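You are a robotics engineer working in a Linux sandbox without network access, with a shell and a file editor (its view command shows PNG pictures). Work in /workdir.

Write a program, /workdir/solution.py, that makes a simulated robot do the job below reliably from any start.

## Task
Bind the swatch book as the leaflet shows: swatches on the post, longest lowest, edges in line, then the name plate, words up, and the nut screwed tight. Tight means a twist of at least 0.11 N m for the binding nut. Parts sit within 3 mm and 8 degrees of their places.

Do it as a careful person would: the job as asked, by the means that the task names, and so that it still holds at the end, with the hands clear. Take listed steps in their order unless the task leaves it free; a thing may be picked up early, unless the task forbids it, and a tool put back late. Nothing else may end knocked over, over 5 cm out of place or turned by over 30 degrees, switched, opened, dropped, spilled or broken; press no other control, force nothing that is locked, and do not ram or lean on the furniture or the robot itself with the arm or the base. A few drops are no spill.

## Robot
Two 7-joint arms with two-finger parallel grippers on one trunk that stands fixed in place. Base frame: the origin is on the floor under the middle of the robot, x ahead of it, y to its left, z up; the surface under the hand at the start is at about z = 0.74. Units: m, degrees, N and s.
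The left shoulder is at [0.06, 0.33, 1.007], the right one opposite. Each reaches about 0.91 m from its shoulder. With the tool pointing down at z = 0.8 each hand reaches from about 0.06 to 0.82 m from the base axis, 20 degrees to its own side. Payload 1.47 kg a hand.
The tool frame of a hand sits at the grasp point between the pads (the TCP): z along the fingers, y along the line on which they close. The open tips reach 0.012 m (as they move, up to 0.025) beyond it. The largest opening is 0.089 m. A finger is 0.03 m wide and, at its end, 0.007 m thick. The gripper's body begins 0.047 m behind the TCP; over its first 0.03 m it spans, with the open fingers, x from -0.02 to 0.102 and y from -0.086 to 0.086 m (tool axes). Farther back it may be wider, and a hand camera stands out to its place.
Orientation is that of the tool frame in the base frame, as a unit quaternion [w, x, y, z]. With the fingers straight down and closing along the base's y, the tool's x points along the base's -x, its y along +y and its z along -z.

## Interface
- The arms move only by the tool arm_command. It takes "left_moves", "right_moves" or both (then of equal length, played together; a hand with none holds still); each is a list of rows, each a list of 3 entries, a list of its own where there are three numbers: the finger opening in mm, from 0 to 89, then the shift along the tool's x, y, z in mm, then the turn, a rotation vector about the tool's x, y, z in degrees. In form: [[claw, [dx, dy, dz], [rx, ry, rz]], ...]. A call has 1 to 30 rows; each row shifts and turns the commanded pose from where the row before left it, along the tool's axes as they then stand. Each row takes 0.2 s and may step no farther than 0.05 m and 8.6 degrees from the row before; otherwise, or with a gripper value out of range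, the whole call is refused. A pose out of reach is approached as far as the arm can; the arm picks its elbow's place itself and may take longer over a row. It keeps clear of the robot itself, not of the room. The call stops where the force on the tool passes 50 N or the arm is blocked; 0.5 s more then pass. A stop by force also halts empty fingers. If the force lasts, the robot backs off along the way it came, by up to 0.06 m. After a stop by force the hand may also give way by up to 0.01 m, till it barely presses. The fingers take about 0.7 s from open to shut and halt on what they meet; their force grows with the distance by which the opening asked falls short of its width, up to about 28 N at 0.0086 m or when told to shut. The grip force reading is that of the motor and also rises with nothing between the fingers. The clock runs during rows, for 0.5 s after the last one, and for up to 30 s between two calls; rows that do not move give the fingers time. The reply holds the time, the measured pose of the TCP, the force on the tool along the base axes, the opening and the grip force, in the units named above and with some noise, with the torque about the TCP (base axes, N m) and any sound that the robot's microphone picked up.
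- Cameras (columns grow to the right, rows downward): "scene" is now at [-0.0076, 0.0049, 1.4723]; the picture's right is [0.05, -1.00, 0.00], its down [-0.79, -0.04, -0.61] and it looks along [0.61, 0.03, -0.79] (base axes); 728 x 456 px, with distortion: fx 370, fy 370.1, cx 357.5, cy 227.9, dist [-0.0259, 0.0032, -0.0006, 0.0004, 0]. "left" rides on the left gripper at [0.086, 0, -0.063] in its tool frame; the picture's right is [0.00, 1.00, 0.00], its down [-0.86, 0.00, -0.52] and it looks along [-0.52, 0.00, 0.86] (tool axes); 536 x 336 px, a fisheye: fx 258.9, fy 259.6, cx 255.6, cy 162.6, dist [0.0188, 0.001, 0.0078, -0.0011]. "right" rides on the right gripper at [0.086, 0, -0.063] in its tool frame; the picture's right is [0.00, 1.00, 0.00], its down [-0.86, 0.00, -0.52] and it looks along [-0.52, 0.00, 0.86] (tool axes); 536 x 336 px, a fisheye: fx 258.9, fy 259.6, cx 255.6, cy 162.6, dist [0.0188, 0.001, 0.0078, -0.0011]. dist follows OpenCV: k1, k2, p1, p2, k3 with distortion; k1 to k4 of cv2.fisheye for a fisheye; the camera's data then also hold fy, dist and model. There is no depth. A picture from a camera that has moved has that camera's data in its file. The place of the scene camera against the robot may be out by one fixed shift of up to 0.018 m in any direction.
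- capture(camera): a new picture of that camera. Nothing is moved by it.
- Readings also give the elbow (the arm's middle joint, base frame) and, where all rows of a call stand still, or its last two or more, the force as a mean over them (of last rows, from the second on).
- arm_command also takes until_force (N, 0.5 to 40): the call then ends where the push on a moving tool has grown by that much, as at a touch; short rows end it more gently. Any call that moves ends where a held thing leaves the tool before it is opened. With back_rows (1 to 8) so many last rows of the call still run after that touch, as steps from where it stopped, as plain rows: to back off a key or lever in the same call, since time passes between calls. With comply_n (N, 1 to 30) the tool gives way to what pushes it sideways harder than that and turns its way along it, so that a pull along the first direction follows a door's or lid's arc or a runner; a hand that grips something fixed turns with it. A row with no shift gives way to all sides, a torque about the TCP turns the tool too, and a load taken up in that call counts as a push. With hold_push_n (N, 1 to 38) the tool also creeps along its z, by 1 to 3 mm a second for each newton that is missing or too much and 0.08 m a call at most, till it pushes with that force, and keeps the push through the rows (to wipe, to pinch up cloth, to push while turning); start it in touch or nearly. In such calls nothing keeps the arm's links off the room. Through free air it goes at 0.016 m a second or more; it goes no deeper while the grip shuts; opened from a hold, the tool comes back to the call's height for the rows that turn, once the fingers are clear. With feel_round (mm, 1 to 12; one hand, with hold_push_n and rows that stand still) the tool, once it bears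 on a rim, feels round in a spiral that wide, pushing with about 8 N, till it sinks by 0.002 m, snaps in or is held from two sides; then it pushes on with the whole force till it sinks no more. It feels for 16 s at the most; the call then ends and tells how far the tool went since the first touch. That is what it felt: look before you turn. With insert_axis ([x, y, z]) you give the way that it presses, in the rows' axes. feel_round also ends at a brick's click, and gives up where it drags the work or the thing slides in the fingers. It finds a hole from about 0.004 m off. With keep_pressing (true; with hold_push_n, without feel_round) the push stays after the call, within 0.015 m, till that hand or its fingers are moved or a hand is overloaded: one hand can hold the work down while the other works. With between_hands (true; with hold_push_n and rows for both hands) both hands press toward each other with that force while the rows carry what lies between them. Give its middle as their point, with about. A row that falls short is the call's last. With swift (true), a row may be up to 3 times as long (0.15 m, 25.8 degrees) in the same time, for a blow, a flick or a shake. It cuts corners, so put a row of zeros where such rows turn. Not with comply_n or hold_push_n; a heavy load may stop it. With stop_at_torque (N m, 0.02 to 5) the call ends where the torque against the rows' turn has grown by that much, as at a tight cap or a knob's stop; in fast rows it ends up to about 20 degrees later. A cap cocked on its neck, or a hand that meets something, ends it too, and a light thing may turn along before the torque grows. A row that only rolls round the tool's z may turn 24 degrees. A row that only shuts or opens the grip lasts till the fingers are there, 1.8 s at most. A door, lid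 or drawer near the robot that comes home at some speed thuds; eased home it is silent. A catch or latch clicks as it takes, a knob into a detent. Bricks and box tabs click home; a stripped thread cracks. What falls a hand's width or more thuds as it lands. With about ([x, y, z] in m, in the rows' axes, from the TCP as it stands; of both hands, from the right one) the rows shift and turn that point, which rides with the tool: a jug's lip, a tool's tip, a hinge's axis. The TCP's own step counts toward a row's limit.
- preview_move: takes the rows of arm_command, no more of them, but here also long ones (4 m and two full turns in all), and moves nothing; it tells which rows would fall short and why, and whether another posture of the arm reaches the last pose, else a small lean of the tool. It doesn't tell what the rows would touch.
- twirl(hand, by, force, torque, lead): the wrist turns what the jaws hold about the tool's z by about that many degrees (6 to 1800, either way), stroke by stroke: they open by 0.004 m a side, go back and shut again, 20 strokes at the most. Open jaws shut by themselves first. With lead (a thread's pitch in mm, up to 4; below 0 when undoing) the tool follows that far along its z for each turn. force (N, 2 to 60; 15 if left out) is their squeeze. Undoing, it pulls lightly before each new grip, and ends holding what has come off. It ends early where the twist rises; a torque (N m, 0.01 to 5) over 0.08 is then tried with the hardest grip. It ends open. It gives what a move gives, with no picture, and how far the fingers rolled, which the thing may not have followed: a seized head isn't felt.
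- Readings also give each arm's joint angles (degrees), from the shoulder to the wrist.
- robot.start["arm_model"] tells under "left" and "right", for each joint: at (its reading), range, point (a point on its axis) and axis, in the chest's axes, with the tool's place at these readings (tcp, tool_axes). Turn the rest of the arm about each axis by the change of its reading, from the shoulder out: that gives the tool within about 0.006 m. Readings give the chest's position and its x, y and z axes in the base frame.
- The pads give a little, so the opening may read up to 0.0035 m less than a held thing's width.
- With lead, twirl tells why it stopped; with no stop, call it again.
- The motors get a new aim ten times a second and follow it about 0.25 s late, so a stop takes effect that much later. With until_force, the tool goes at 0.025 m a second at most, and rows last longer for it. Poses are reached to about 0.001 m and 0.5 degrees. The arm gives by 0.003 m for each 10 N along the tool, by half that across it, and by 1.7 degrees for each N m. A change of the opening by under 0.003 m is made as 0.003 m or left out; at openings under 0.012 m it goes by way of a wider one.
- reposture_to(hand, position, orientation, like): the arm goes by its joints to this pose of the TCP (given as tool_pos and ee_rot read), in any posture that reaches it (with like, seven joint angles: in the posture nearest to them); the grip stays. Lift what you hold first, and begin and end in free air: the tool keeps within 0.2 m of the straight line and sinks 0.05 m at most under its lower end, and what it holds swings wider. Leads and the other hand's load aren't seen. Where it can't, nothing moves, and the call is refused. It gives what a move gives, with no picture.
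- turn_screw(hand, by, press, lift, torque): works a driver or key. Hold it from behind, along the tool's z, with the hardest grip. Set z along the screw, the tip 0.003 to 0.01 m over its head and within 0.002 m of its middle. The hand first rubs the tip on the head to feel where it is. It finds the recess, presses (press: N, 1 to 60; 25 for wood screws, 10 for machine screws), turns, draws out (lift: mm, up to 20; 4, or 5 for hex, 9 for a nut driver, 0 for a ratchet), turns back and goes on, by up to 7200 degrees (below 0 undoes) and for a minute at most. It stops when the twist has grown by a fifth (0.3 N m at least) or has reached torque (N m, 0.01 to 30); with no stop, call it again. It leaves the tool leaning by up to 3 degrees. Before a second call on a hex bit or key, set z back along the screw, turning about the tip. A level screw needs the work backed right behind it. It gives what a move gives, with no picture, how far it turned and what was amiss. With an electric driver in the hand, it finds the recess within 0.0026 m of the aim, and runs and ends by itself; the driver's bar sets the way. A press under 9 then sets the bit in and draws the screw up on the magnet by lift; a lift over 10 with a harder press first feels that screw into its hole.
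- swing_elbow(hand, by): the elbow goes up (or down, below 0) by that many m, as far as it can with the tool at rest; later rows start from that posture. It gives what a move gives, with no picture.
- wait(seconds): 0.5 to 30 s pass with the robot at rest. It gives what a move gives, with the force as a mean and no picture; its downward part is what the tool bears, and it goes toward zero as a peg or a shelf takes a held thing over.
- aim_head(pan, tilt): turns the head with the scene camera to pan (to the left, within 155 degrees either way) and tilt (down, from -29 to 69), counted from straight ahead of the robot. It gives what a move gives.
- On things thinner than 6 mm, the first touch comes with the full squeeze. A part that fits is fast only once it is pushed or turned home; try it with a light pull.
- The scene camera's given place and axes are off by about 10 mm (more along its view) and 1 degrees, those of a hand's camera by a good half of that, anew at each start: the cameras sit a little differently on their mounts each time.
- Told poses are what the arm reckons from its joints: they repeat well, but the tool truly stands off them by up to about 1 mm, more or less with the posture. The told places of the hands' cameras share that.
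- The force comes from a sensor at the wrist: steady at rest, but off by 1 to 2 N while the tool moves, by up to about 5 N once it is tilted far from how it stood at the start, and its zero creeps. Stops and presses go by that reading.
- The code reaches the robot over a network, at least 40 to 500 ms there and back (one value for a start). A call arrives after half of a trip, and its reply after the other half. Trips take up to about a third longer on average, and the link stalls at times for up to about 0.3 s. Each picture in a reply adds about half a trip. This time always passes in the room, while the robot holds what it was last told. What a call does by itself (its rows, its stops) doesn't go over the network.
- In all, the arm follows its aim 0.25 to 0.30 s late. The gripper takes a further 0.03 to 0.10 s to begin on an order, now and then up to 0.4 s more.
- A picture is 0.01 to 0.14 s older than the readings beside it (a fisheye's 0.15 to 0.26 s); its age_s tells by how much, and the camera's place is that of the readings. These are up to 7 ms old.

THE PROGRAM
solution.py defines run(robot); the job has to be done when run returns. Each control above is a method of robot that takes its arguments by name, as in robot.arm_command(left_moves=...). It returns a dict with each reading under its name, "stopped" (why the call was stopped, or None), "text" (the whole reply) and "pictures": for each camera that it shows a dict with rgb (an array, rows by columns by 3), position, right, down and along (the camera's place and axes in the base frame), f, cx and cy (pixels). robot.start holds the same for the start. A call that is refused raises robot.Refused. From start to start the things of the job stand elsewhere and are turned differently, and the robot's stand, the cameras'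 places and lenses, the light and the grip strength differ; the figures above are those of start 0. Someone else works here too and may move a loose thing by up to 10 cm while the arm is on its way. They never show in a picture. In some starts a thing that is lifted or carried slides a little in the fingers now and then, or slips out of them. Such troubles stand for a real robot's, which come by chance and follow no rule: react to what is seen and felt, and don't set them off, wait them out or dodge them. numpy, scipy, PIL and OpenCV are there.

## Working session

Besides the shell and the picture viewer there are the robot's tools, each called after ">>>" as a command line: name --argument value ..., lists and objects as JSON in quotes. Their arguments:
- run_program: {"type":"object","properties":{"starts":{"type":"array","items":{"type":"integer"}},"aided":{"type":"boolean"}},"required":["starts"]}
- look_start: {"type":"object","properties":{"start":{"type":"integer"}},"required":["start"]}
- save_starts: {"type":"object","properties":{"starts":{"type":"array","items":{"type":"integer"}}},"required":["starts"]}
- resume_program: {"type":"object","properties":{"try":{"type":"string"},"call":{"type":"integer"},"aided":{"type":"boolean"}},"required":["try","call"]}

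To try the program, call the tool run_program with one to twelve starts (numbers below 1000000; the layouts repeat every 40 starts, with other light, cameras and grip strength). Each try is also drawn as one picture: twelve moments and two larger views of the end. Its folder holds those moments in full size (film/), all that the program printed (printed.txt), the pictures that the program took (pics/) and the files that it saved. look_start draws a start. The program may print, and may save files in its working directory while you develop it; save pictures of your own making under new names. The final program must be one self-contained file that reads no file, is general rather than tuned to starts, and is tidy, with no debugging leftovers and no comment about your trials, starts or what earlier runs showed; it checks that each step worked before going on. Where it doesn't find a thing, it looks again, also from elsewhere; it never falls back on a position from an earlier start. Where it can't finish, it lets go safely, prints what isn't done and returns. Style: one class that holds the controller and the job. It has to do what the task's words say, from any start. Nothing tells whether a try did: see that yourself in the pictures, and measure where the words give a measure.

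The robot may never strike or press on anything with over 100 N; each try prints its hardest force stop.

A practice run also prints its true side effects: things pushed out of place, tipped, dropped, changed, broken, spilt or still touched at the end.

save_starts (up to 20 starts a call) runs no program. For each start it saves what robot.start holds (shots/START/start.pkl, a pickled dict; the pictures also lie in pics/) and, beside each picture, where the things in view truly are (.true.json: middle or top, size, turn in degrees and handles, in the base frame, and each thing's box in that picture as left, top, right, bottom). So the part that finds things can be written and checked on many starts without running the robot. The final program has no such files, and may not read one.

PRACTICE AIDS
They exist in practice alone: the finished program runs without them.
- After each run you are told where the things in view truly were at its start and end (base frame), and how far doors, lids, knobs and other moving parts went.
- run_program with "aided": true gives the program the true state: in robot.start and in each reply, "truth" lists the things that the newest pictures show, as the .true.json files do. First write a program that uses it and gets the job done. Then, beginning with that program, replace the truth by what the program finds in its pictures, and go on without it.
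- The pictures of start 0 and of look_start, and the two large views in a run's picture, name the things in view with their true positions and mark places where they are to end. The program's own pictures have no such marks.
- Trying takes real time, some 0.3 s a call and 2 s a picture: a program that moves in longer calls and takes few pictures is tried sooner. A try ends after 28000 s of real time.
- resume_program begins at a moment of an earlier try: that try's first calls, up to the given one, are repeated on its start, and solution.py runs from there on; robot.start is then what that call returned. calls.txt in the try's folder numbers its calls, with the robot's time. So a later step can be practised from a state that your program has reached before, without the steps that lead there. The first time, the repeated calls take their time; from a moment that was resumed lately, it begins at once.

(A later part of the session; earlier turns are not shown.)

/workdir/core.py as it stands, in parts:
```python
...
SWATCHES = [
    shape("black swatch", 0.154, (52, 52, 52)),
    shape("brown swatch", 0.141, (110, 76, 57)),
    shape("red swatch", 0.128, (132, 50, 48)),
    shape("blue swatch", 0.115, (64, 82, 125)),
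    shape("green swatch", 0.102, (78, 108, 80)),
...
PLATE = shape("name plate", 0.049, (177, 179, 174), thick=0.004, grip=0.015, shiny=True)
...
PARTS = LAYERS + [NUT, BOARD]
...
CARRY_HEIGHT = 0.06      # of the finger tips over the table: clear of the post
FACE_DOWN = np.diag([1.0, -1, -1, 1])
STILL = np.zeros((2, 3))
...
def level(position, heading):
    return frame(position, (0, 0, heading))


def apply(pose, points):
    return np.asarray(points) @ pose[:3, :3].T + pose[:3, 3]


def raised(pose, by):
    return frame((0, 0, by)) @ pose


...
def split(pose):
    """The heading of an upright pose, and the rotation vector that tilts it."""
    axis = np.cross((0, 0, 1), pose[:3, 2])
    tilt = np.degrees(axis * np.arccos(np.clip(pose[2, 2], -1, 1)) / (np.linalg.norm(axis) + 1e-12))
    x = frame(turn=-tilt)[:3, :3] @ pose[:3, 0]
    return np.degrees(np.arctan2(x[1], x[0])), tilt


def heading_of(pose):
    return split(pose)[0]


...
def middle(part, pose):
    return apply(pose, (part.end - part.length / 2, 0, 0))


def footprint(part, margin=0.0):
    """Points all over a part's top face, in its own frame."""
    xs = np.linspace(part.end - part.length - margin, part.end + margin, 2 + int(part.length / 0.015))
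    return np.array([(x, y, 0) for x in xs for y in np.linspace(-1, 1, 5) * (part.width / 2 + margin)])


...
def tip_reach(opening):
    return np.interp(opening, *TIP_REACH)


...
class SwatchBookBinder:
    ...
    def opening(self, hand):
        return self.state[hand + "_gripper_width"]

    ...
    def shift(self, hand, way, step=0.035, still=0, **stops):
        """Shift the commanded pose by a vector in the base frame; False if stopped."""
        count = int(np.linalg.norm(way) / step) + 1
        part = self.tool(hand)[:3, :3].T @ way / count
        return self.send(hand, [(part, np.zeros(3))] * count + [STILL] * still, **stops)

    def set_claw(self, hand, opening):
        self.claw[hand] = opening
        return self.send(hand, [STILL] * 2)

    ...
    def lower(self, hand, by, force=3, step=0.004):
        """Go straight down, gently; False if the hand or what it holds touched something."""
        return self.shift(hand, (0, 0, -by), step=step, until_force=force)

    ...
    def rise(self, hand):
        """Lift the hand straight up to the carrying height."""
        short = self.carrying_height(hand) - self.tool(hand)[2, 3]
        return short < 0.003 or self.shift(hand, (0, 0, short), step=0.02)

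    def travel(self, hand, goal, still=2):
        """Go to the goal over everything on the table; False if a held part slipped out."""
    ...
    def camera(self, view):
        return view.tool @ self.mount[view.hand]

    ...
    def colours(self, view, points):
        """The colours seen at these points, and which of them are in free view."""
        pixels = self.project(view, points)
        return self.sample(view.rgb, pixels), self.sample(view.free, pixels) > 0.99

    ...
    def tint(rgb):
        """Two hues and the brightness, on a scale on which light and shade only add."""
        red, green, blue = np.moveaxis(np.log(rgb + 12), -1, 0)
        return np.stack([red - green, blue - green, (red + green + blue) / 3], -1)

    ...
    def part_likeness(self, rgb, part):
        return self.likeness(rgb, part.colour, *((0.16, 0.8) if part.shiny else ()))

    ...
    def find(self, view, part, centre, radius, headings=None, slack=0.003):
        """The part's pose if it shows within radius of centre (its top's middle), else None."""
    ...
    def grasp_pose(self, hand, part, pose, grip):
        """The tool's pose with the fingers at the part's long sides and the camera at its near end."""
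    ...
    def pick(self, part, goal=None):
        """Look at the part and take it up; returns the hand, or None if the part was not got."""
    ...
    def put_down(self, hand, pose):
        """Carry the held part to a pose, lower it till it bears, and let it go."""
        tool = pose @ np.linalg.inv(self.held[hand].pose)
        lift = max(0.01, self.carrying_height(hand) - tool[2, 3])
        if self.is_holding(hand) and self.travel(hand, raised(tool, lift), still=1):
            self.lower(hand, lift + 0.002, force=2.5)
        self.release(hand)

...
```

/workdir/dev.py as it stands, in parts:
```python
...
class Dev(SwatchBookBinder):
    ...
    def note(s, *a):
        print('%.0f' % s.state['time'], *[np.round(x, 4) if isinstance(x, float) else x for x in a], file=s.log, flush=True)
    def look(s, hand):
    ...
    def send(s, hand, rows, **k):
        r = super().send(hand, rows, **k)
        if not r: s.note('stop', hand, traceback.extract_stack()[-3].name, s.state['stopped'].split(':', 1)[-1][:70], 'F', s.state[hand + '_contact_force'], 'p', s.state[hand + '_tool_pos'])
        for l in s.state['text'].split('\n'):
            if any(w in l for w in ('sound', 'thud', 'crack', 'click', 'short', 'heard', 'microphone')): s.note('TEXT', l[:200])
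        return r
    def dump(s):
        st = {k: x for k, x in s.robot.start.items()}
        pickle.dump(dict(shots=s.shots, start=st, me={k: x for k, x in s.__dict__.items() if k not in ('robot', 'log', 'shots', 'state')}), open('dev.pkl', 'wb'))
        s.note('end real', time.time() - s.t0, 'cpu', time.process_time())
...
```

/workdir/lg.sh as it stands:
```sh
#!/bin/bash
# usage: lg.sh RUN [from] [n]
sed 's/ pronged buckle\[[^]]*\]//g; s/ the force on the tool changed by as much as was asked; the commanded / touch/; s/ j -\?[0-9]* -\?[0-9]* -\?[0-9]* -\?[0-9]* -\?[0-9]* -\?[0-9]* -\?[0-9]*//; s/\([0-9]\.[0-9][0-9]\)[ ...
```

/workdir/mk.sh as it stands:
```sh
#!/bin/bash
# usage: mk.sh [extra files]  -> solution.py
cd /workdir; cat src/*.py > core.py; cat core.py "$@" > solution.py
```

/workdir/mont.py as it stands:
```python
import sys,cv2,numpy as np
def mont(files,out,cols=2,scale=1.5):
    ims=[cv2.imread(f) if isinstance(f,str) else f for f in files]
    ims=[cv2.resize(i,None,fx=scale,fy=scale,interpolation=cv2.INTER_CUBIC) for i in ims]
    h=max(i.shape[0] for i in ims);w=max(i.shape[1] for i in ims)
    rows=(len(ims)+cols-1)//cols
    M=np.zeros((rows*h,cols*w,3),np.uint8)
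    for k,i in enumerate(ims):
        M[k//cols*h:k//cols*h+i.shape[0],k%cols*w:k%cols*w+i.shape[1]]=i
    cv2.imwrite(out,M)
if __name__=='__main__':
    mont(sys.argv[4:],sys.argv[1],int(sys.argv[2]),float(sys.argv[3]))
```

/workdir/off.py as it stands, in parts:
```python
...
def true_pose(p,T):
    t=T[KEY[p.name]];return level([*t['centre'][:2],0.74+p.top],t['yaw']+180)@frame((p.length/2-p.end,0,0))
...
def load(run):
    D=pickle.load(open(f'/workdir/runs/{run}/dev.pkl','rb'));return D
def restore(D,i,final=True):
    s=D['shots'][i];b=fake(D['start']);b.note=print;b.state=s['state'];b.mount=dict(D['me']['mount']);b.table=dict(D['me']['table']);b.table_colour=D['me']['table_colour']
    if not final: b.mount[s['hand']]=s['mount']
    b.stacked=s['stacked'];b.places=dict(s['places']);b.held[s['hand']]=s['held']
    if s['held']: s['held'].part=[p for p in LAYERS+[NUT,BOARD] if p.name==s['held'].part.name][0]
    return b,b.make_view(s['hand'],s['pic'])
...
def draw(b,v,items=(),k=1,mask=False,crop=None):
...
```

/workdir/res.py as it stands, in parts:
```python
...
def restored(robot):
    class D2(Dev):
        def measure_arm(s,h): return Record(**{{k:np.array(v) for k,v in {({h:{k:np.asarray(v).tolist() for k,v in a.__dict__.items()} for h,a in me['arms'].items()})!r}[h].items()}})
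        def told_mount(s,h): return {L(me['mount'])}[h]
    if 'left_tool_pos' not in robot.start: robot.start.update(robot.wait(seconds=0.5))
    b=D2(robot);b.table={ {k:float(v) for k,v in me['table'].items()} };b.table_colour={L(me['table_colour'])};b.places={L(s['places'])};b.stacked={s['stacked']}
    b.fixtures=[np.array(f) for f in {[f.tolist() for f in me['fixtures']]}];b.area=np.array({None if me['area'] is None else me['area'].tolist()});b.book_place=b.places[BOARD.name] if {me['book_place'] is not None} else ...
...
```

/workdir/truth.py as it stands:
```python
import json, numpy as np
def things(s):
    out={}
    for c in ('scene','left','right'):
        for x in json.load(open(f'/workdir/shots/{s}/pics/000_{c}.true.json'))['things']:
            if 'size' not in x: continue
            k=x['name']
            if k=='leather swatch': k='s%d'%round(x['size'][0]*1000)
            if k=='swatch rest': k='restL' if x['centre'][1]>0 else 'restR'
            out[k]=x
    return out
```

```bash
cd /workdir && export OMP_NUM_THREADS=1 OPENBLAS_NUM_THREADS=1; ./lg.sh 026_start22 850 8;  ./lg.sh 026_start43 200 9; ./lg.sh 026_start18 606 5;./lg.sh 026_start18 655 4; python3 - <<'E'
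from off import *
def first(D,f): return [i for i,x in enumerate(D['shots']) if f(x)][0]
ims=[]
D=load('026_start22');i=first(D,lambda x:'screw' in x['tag']);b,v=restore(D,i);ims.append(draw(b,v,[],1.5,mask=True))
D=load('026_start5');i=first(D,lambda x:x['stacked']==8 and x['tag'].startswith('add/insp'));b,v=restore(D,i);ims.append(draw(b,v,[],3,crop=(122,0,390,168)))
D=load('026_start18');i=first(D,lambda x:x['stacked']==8 and x['tag']=='run/add/pick' and x['state']['time']>650);b,v=restore(D,i);ims.append(draw(b,v,[],1.5))
D=load('026_start43');i=first(D,lambda x:x['stacked']==1 and x['tag']=='run/add/pick');b,v=restore(D,i);ims.append(draw(b,v,[],1.5))
mont(ims,'v/a.png',2,1)
E
```

```text
856 stop right lower  touch F [-1.0, 1.0, 0.9] p [0.6341, -0.1251, 0.7733]
856 steady 0.0018 0.3383 True [-0.91 -0.68 -0.4 ] [-18.7, 41.2, 36.1, 111.6, 26.3, 18.3, -87.3]
858 look 51 left run/bind/screw
858 nut [-0.61  1.32  5.76] [1.   1.   1.   0.88 1.  ] 0.029
868 look 52 left bind/inspect/look_at
868 book [-0.27 -0.11 -0.07] 172.2662 0.79 [0.9  0.89 0.95 0.95 0.79 0.88 0.73 0.75 0.85 0.83]
868 nut [0.43 0.27 2.04] [1. 1. 1. 1. 1.] 0.7903
868 line black swatch 0.7441 0.3039
203 look 17 left run/add/pick
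203 NOT FOUND brown swatch
206 look 18 left pick/locate/look_at
209 look 19 left pick/locate/look_at
209 located brown swatch [0.57 0.35 0.76] 88.3734
213 look 20 left run/add/pick
213 seen brown swatch [ 1.89  0.08 -0.75] -0.0262 0.79
217 at pick [-0.36  0.05  0.01] lean 0.0 grip 0.025
219 gripped brown swatch 0.0496 16.9 [24.81  0.06 17.84] [0.5, -0.1, 2.3]
610 look 45 left add/inspect/look_at name plate[549, 92, 750, -90, 17]
610 book [ 0.04  1.26 -0.13] -91.4714 0.79 [0.93 0.81 0.31 0.09 0.81 0.58 0.04 0.77 0.86]
610 layer name plate [ 0.09 -0.88 27.2 ] 0.1059 [1.   1.   0.01 1.   0.8 ] 0.9947 0.8985
610 NOT ON POST name plate
616 look 46 left add/locate/look_at
657 look 56 left add/locate/look_at
657 located name plate [0.55 0.1  0.76] 89.5214
662 look 57 left run/add/pick
662 NOT FOUND name plate
```

View /workdir/v/a.png

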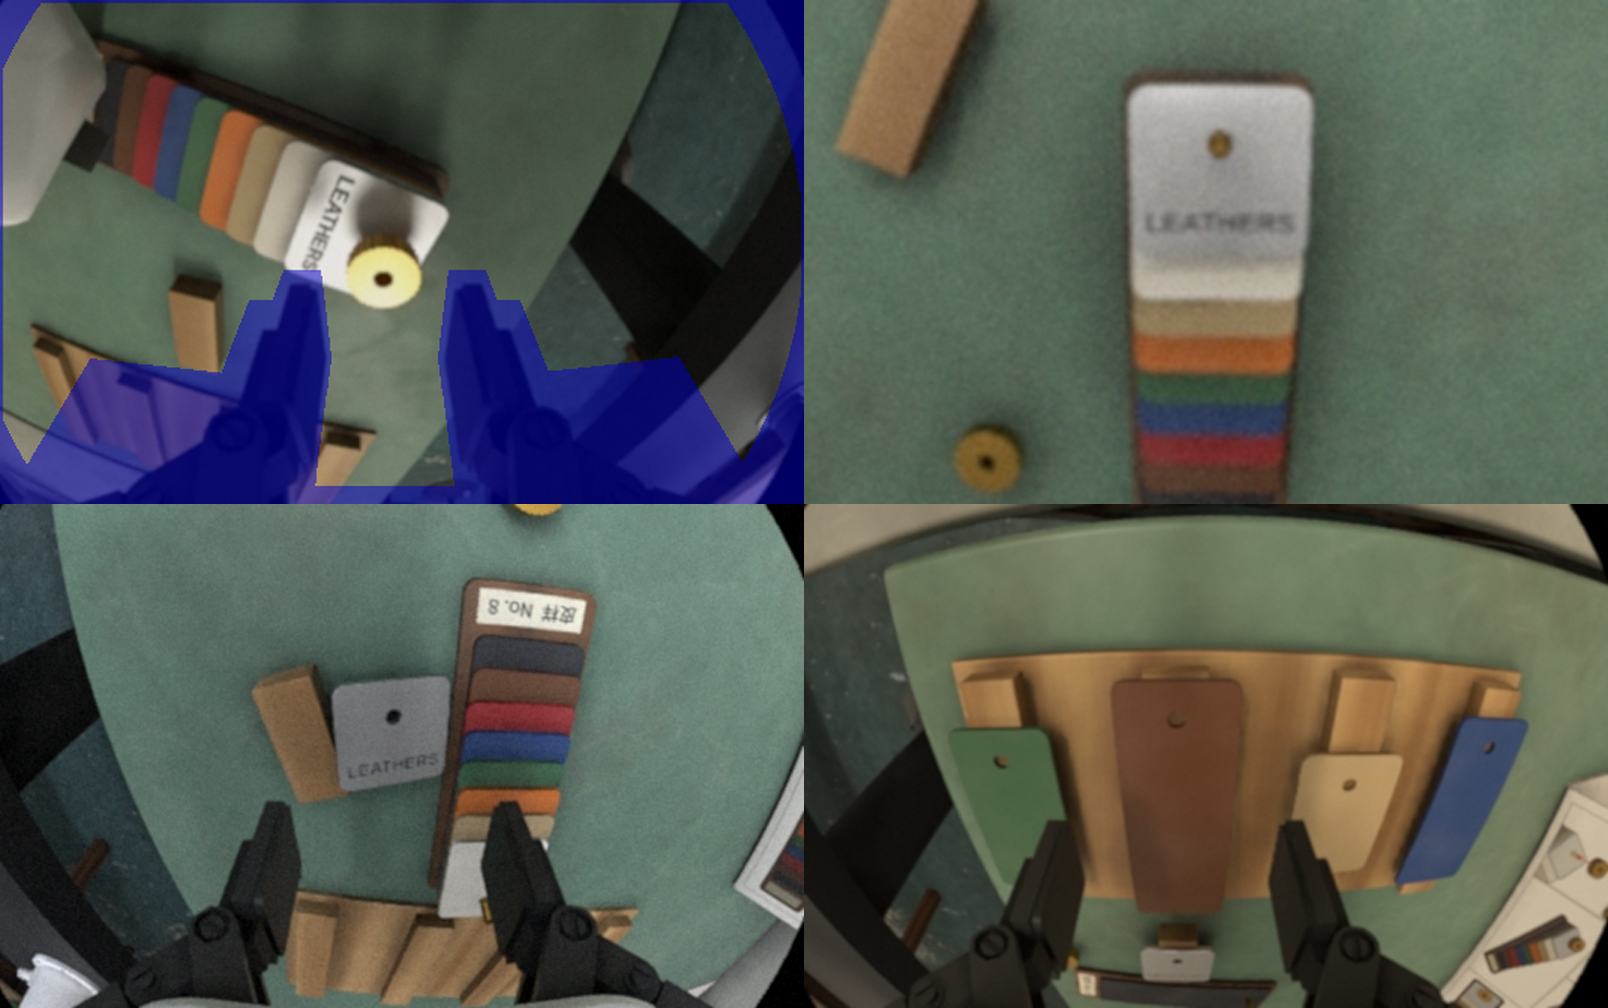

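```bash
cd /workdir && export OMP_NUM_THREADS=1 OPENBLAS_NUM_THREADS=1 && cat > r4.py <<'E'
from dev_truth import *
E
cat >> dev.py <<'E'
    def T(s, hand, part, t=''):
        T = s.robot.capture(camera=hand).get('truth') or []
        x = [x for x in T if 'size' in x and (x['name'] == part.name or x['name'] == 'leather swatch' and 'swatch' in part.name and abs(max(x['size'][:2]) - part.length) < 0.004)]
        s.note(t, part.name, 'tcp', np.round(1000 * s.tool(hand)[:3, 3], 1), 'F', s.state[hand + '_contact_force'], 'w', s.opening(hand), s.state[hand + '_gripper_force'], [([round(1000 * c) for c in y['centre']], y['yaw'], y['tilt']) for y in x])
        return x[0] if x else None
E
cat > r4.py <<'E'
def run(robot):
    b = restored(robot)
    try:
        b.book_place=None
        for part,spot in ((SWATCHES[2],level((0.50,0.06,0),90)),(SWATCHES[0],level((0.44,0.08,0),80))):
            hand=b.pick(part)
            spot[2,3]=b.table[hand]+part.thick+0.0025
            b.put_down(hand,spot); b.places[part.name][2,3]=b.table[hand]+part.thick
            for press in (0.0008,0.0008,0.002,0.002,0.0035,-0.0005):
                pose=b.places[part.name]
                b.set_claw(hand, part.width + 0.014)
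                tool = b.grasp_pose(hand, part, pose, 0.025)
                height = b.table[hand] + CARRY_HEIGHT + 0.025
                b.travel(hand, raised(tool, height - tool[2, 3]), still=3)
                view = b.look(hand)
                found = b.find(view, part, middle(part, pose), 0.03, heading_of(pose) + np.arange(-8, 9, 4))
                if found is None: b.note('lost'); break
                b.places[part.name]=found
                tool = b.grasp_pose(hand, part, found, 0.025); tool[2,3]=b.table[hand]+tip_reach(0.05)-press
                b.travel(hand, raised(tool, height - tool[2, 3]), still=1)
                b.lower(hand, b.tool(hand)[2, 3] - tool[2, 3])
                b.set_claw(hand, part.width - 0.006)
                b.T(hand,part,'PRESS %s z %.1f'%(press,1000*(found[2,3]-b.table[hand])))
                b.shift(hand,(0,0,0.02),step=0.01); b.shift(hand,(0.02,0,0)); b.shift(hand,(-0.02,0,0),still=2)
                b.T(hand,part,'   up')
                b.lower(hand,0.018)
                b.set_claw(hand, part.width + 0.014); b.rise(hand)
            for push in (2,5):
                pose=b.places[part.name]
                b.set_claw(hand,0)
                tool=level(middle(part,pose)+(0,0,tip_reach(0)+0.01),heading_of(pose))@FACE_DOWN
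                b.travel(hand,tool); b.lower(hand,0.015,step=0.002)
                b.T(hand,part,'touch')
                way=b.tool(hand)[:3,:3].T@np.array([(0.003 if push==2 else -0.003),0,0])
                b.send(hand,[STILL]*3+[(way,np.zeros(3))]*7,hold_push_n=push)
                x=b.T(hand,part,'dragged %d'%push); b.rise(hand)
    finally:
        b.dump()
E
python3 res.py 026_start43 12 r4.py
```

```text
call 48 hand left pick/inspect/look_at stacked 0
```

>>> resume_program --try "026_start43" --call 48 --aided true

```text
start 43: the program ran to its end; ended at 329 s after 149 calls; force stops 0; side effects: sw black on the floor; picture: runs/027_start43/film.png
truly, at the start (base frame, m): back board middle [0.703, 0.104, 0.762], turned 169.0 degrees; leather swatch middle [0.695, -0.112, 0.758], turned -109.0 degrees; leather swatch middle [0.573, 0.295, 0.758], turned -92.0 degrees; leather swatch middle [0.547, -0.062, 0.758], turned -109.0 degrees; leather swatch middle [0.728, 0.29, 0.758], turned -92.0 degrees; leather swatch middle [0.495, 0.298, 0.758], turned -92.0 degrees; leather swatch middle [0.769, -0.137, 0.758], turned -109.0 degrees; leather swatch middle [0.651, 0.293, 0.758], turned -92.0 degrees; leather swatch middle [0.621, -0.087, 0.758], turned -109.0 degrees; name plate middle [0.565, 0.155, 0.758], turned -94.0 degrees; binding nut middle [0.476, 0.145, 0.746], turned 111.0 degrees; swatch rest middle [0.658, -0.099, 0.748], turned -109.0 degrees; plate block middle [0.565, 0.155, 0.748], turned -94.0 degrees; brown mailer left inner wall middle [0.64, -0.341, 0.741], turned to 0.0 degrees (shut 90.0, open 0.0); swatch rest middle [0.612, 0.294, 0.748], turned -92.0 degrees; brown mailer left front ear middle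 [0.556, -0.421, 0.741], turned to -0.0 degrees (shut 90.0, open 0.0)
truly, at the end (base frame, m): back board middle [0.703, 0.104, 0.762], turned 169.0 degrees; leather swatch middle [0.316, 0.095, 0.001], turned -32.0 degrees; leather swatch middle [0.573, 0.295, 0.758], turned -92.0 degrees; leather swatch middle [0.491, 0.013, 0.741], turned -94.0 degrees; leather swatch middle [0.728, 0.29, 0.758], turned -92.0 degrees; leather swatch middle [0.495, 0.298, 0.758], turned -92.0 degrees; leather swatch middle [0.769, -0.138, 0.758], turned -109.0 degrees; leather swatch middle [0.651, 0.293, 0.758], turned -92.0 degrees; leather swatch middle [0.622, -0.087, 0.758], turned -109.0 degrees; name plate middle [0.565, 0.155, 0.758], turned -94.0 degrees; binding nut middle [0.476, 0.145, 0.746], turned 111.0 degrees; plate block middle [0.565, 0.155, 0.748], turned -94.0 degrees; swatch rest middle [0.659, -0.1, 0.748], turned -109.0 degrees; swatch rest middle [0.612, 0.294, 0.748], turned -92.0 degrees; pronged buckle middle [0.66, 0.67, 0.762], turned -2.0 degrees; pronged buckle middle [0.66, 0.73, 0.762], turned 2.0 degrees
truly, parts that move: brown mailer left inner wall turns from 90 (shut) to 0 (open) degrees: 0 at the start, 0 to 0 on the way, 0 at the end; brown mailer left front ear turns from 90 (shut) to 0 (open) degrees: -0 at the start, -0 to -0 on the way, -0 at the end; brown mailer front wall turns from 90 (shut) to 0 (open) degrees: 0 at the start, 0 to 0 on the way, 0 at the end; brown mailer left outer wall turns from 90 (shut) to 0 (open) degrees: -0 at the start, -0 to -0 on the way, -0 at the end; brown mailer left wall top turns from 90 (shut) to 0 (open) degrees: 0 at the start, 0 to 0 on the way, 0 at the end; brown mailer right front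 ear turns from 90 (shut) to 0 (open) degrees: -0 at the start, -0 to -0 on the way, -0 at the end
```

```bash
cd /workdir; W=200 ./lg.sh 027_start43 0 170 | grep -v " look \| book "
```

```text
134 seen red swatch [ 0.29 -0.34  0.51] 0.031 0.97
139 at pick [ 0.13  0.01 -0.11] lean 0.0 grip 0.025
141 gripped red swatch 0.0496 16.8 [24.82 -0.11 17.09] [0.0, -0.1, 0.1]
151 stop right lower  touch F [0.2, 0.0, 0.3] p [0.5006, 0.036, 0.7632]
163 PRESS 0.0008 z 2.9 red swatch tcp [500.1  35.2 763.1] F [0.0, -0.2, 0.4] w 0.0496 16.9 [([500, 12, 742], -90.0, 0)]
166    up red swatch tcp [500.3  35.8 783.1] F [0.0, -0.2, -0.3] w 0.0496 16.4 [([500, 12, 761], -90.0, 0)]
180 PRESS 0.0008 z 2.5 red swatch tcp [500.2  36.2 763.1] F [-1.1, -2.2, 5.1] w 0.0496 16.3 [([500, 13, 742], -90.0, 0)]
184    up red swatch tcp [499.9  35.6 781.7] F [0.0, -0.2, -0.3] w 0.0496 16.6 [([500, 12, 760], -90.0, 0)]
198 PRESS 0.002 z 2.8 red swatch tcp [500.6  35.8 763.2] F [-1.1, -1.4, 3.9] w 0.0496 15.9 [([500, 12, 742], -90.0, 0)]
202    up red swatch tcp [500.2  35.  781.1] F [0.1, -0.2, 0.0] w 0.0496 16.6 [([500, 12, 759], -90.0, 0)]
215 PRESS 0.002 z 2.9 red swatch tcp [500.2  36.7 763.2] F [-0.6, 0.1, 3.5] w 0.0496 16.4 [([500, 12, 742], -90.0, 0)]
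219    up red swatch tcp [500.6  35.6 780.9] F [0.1, -0.3, -0.2] w 0.0496 16.3 [([500, 11, 759], -90.0, 0)]
232 stop right lower  touch F [0.2, -0.1, 0.7] p [0.4994, 0.0345, 0.7606]
233 PRESS 0.0035 z 2.6 red swatch tcp [499.2  35.5 763.2] F [-1.8, -1.3, 6.7] w 0.0496 16.5 [([499, 12, 742], -90.0, 0)]
237    up red swatch tcp [499.4  34.5 780.8] F [0.0, -0.1, 0.0] w 0.0496 16.2 [([499, 11, 759], -90.0, 0)]
239 stop right lower  touch F [0.1, -0.1, 0.2] p [0.4995, 0.0343, 0.7634]
251 PRESS -0.0005 z 2.5 red swatch tcp [499.7  33.8 763.4] F [0.1, -0.5, 0.2] w 0.0496 16.0 [([500, 10, 742], -90.0, 0)]
255    up red swatch tcp [500.   33.7 783. ] F [0.1, -0.1, -0.3] w 0.0496 16.8 [([500, 10, 761], -90.0, 0)]
266 stop right lower  touch F [0.2, 0.0, 0.3] p [0.4993, 0.0112, 0.7673]
266 touch red swatch tcp [499.3  11.2 767.3] F [0.2, 0.0, 0.3] w 0.0 22.0 [([500, 10, 741], -89.0, 0)]
269 dragged 2 red swatch tcp [520.2  11.1 767.4] F [-0.3, 0.1, 0.3] w 0.0 22.3 [([507, 12, 741], -94.0, 0)]
276 stop right lower  touch F [-0.1, 0.0, 0.3] p [0.5, 0.01, 0.7675]
276 touch red swatch tcp [500.   10.  767.5] F [-0.1, 0.0, 0.3] w 0.0 22.8 [([507, 12, 741], -94.0, 0)]
279 dragged 5 red swatch tcp [481.3  10.6 767.3] F [1.5, -0.3, 3.9] w 0.0 21.6 [([490, 13, 741], -94.0, 0)]
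285 seen black swatch [ 0.59 -1.45  1.22] -0.0277 0.94
290 at pick [ 0.29 -0.49  1.44] lean 0.0 grip 0.025
292 gripped black swatch 0.0496 16.4 [25.34 -0.35 18.  ] [-0.1, 0.1, 0.1]
303 stop right lower  touch F [-0.2, -0.1, -0.2] p [0.4355, 0.0555, 0.765]
304 TEXT heard: thud, thud
308 lost
314 touch black swatch tcp [429.2  21.2 761.7] F [0.1, 0.3, -0.3] w 0.0 22.5 [([316, 95, 1], -32.0, 0)]
317 dragged 2 black swatch tcp [432.2  21.9 757.1] F [-24.6, -4.2, 5.1] w 0.0 22.4 [([316, 95, 1], -32.0, 0)]
325 touch black swatch tcp [428.3  20.5 762.3] F [-0.2, 0.2, 0.1] w 0.0 22.3 [([316, 95, 1], -32.0, 0)]
328 dragged 5 black swatch tcp [407.3  21.1 745.4] F [-0.1, 0.1, -0.1] w 0.0 22.8 [([316, 95, 1], -32.0, 0)]
329 end real 181.8498 cpu 1.5234
```

```bash
cd /workdir && export OMP_NUM_THREADS=1 OPENBLAS_NUM_THREADS=1 && python3 - <<'E'
from off import *
for s in (0,3,18):
    T=things(s);print({k:T[k]['size'] for k in T if k in('restL','restR','plate block','leaflet','binding nut','back board')})
# rails in a top view
D=load('026_start43');i=[i for i,x in enumerate(D['shots']) if x['stacked']==8 and x['tag'].startswith('add/insp')][0]
b,v=restore(D,i);T=things(3)
ims=[]
for k,part in ((0.757,SWATCHES[7]),(0.756,PLATE)):
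    P=true_pose(part,T);c=middle(part,P);F=level((c[0],c[1],k),heading_of(P))
    g=np.stack(np.meshgrid(np.arange(-100,101,.4)*1e-3,np.arange(-100,101,.4)*1e-3,[0],indexing='ij'),-1)[:,:,0]
    im=b.colours(v,apply(F,g))[0][...,::-1].astype(np.uint8).copy()
    for t in range(0,503,25): cv2.line(im,(t,245),(t,255),(0,0,255));cv2.line(im,(245,t),(255,t),(0,0,255))
    ims.append(im)
mont(ims,'v/a.png',2,1.3)
# colours
import glob
R={p.name:[] for p in PARTS}
for r in sorted(glob.glob('runs/02[246]_start*')):
    D=load(r[5:]);T=things(int(r.split('start')[1])%40)
    for i,x in enumerate(D['shots'][:12]):
        b,v=restore(D,i)
        for p in PARTS:
            P=true_pose(p,T)
            if np.linalg.norm(b.camera(v)[:3,3]-middle(p,P))>0.42: continue
            rgb,free=b.colours(v,apply(P,footprint(p,-0.005)))
            if free.all(): R[p.name].append(np.median(rgb,0))
pickle.dump(R,open('v/col.pkl','wb'))
for p in PARTS:
    t=b.tint(np.array(R[p.name]));print(p.name,len(t),b.tint(p.colour),np.percentile(t,2,0),np.percentile(t,98,0),np.percentile(b.part_likeness(np.array(R[p.name]),p),[1,5,50]))
E
```

```text
{'back board': [0.179, 0.058, 0.044], 'binding nut': [0.025, 0.025, 0.013], 'restL': [0.155, 0.28, 0.017], 'plate block': [0.06, 0.026, 0.016], 'restR': [0.155, 0.28, 0.017]}
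{'back board': [0.179, 0.058, 0.044], 'binding nut': [0.025, 0.025, 0.013], 'plate block': [0.06, 0.026, 0.016], 'restL': [0.155, 0.28, 0.017], 'restR': [0.155, 0.28, 0.017]}
{'back board': [0.179, 0.058, 0.044], 'binding nut': [0.025, 0.025, 0.013], 'restR': [0.155, 0.28, 0.017], 'plate block': [0.06, 0.026, 0.016], 'restL': [0.155, 0.28, 0.017]}
black swatch 70 [0.   0.   4.16] [-0.05 -0.13  3.99] [0.05 0.07 4.51] [0.39 0.48 0.87]
brown swatch 70 [ 0.33 -0.24  4.51] [ 0.2  -0.3   4.33] [ 0.36 -0.1   4.66] [0.22 0.45 0.84]
red swatch 74 [ 0.84 -0.03  4.4 ] [ 0.61 -0.15  4.31] [0.89 0.05 4.78] [0.07 0.08 0.59]
blue swatch 39 [-0.21  0.38  4.6 ] [-0.25  0.25  4.35] [-0.15  0.43  4.65] [0.34 0.57 0.79]
green swatch 70 [-0.29 -0.27  4.6 ] [-0.35 -0.34  4.4 ] [-0.16 -0.13  4.75] [0.39 0.5  0.83]
orange swatch 45 [ 0.53 -0.67  4.73] [ 0.49 -0.81  4.47] [ 0.58 -0.48  4.9 ] [0.21 0.25 0.8 ]
tan swatch 70 [ 0.15 -0.26  5.11] [ 0.09 -0.35  4.85] [ 0.19 -0.19  5.16] [0.63 0.69 0.82]
white swatch 83 [ 0.03 -0.09  5.32] [-0.01 -0.21  5.08] [ 0.07 -0.02  5.56] [0.48 0.52 0.88]
name plate 58 [-0.01 -0.03  5.24] [-0.04 -0.08  4.83] [0.06 0.05 5.59] [0.81 0.83 0.91]
binding nut 60 [ 0.22 -0.71  4.75] [ 0.08 -0.77  4.12] [ 0.29 -0.5   5.27] [0.16 0.57 0.86]
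back board 77 [ 0.23 -0.24  4.53] [ 0.14 -0.34  4.27] [ 0.31 -0.07  5.02] [0.18 0.23 0.77]
```

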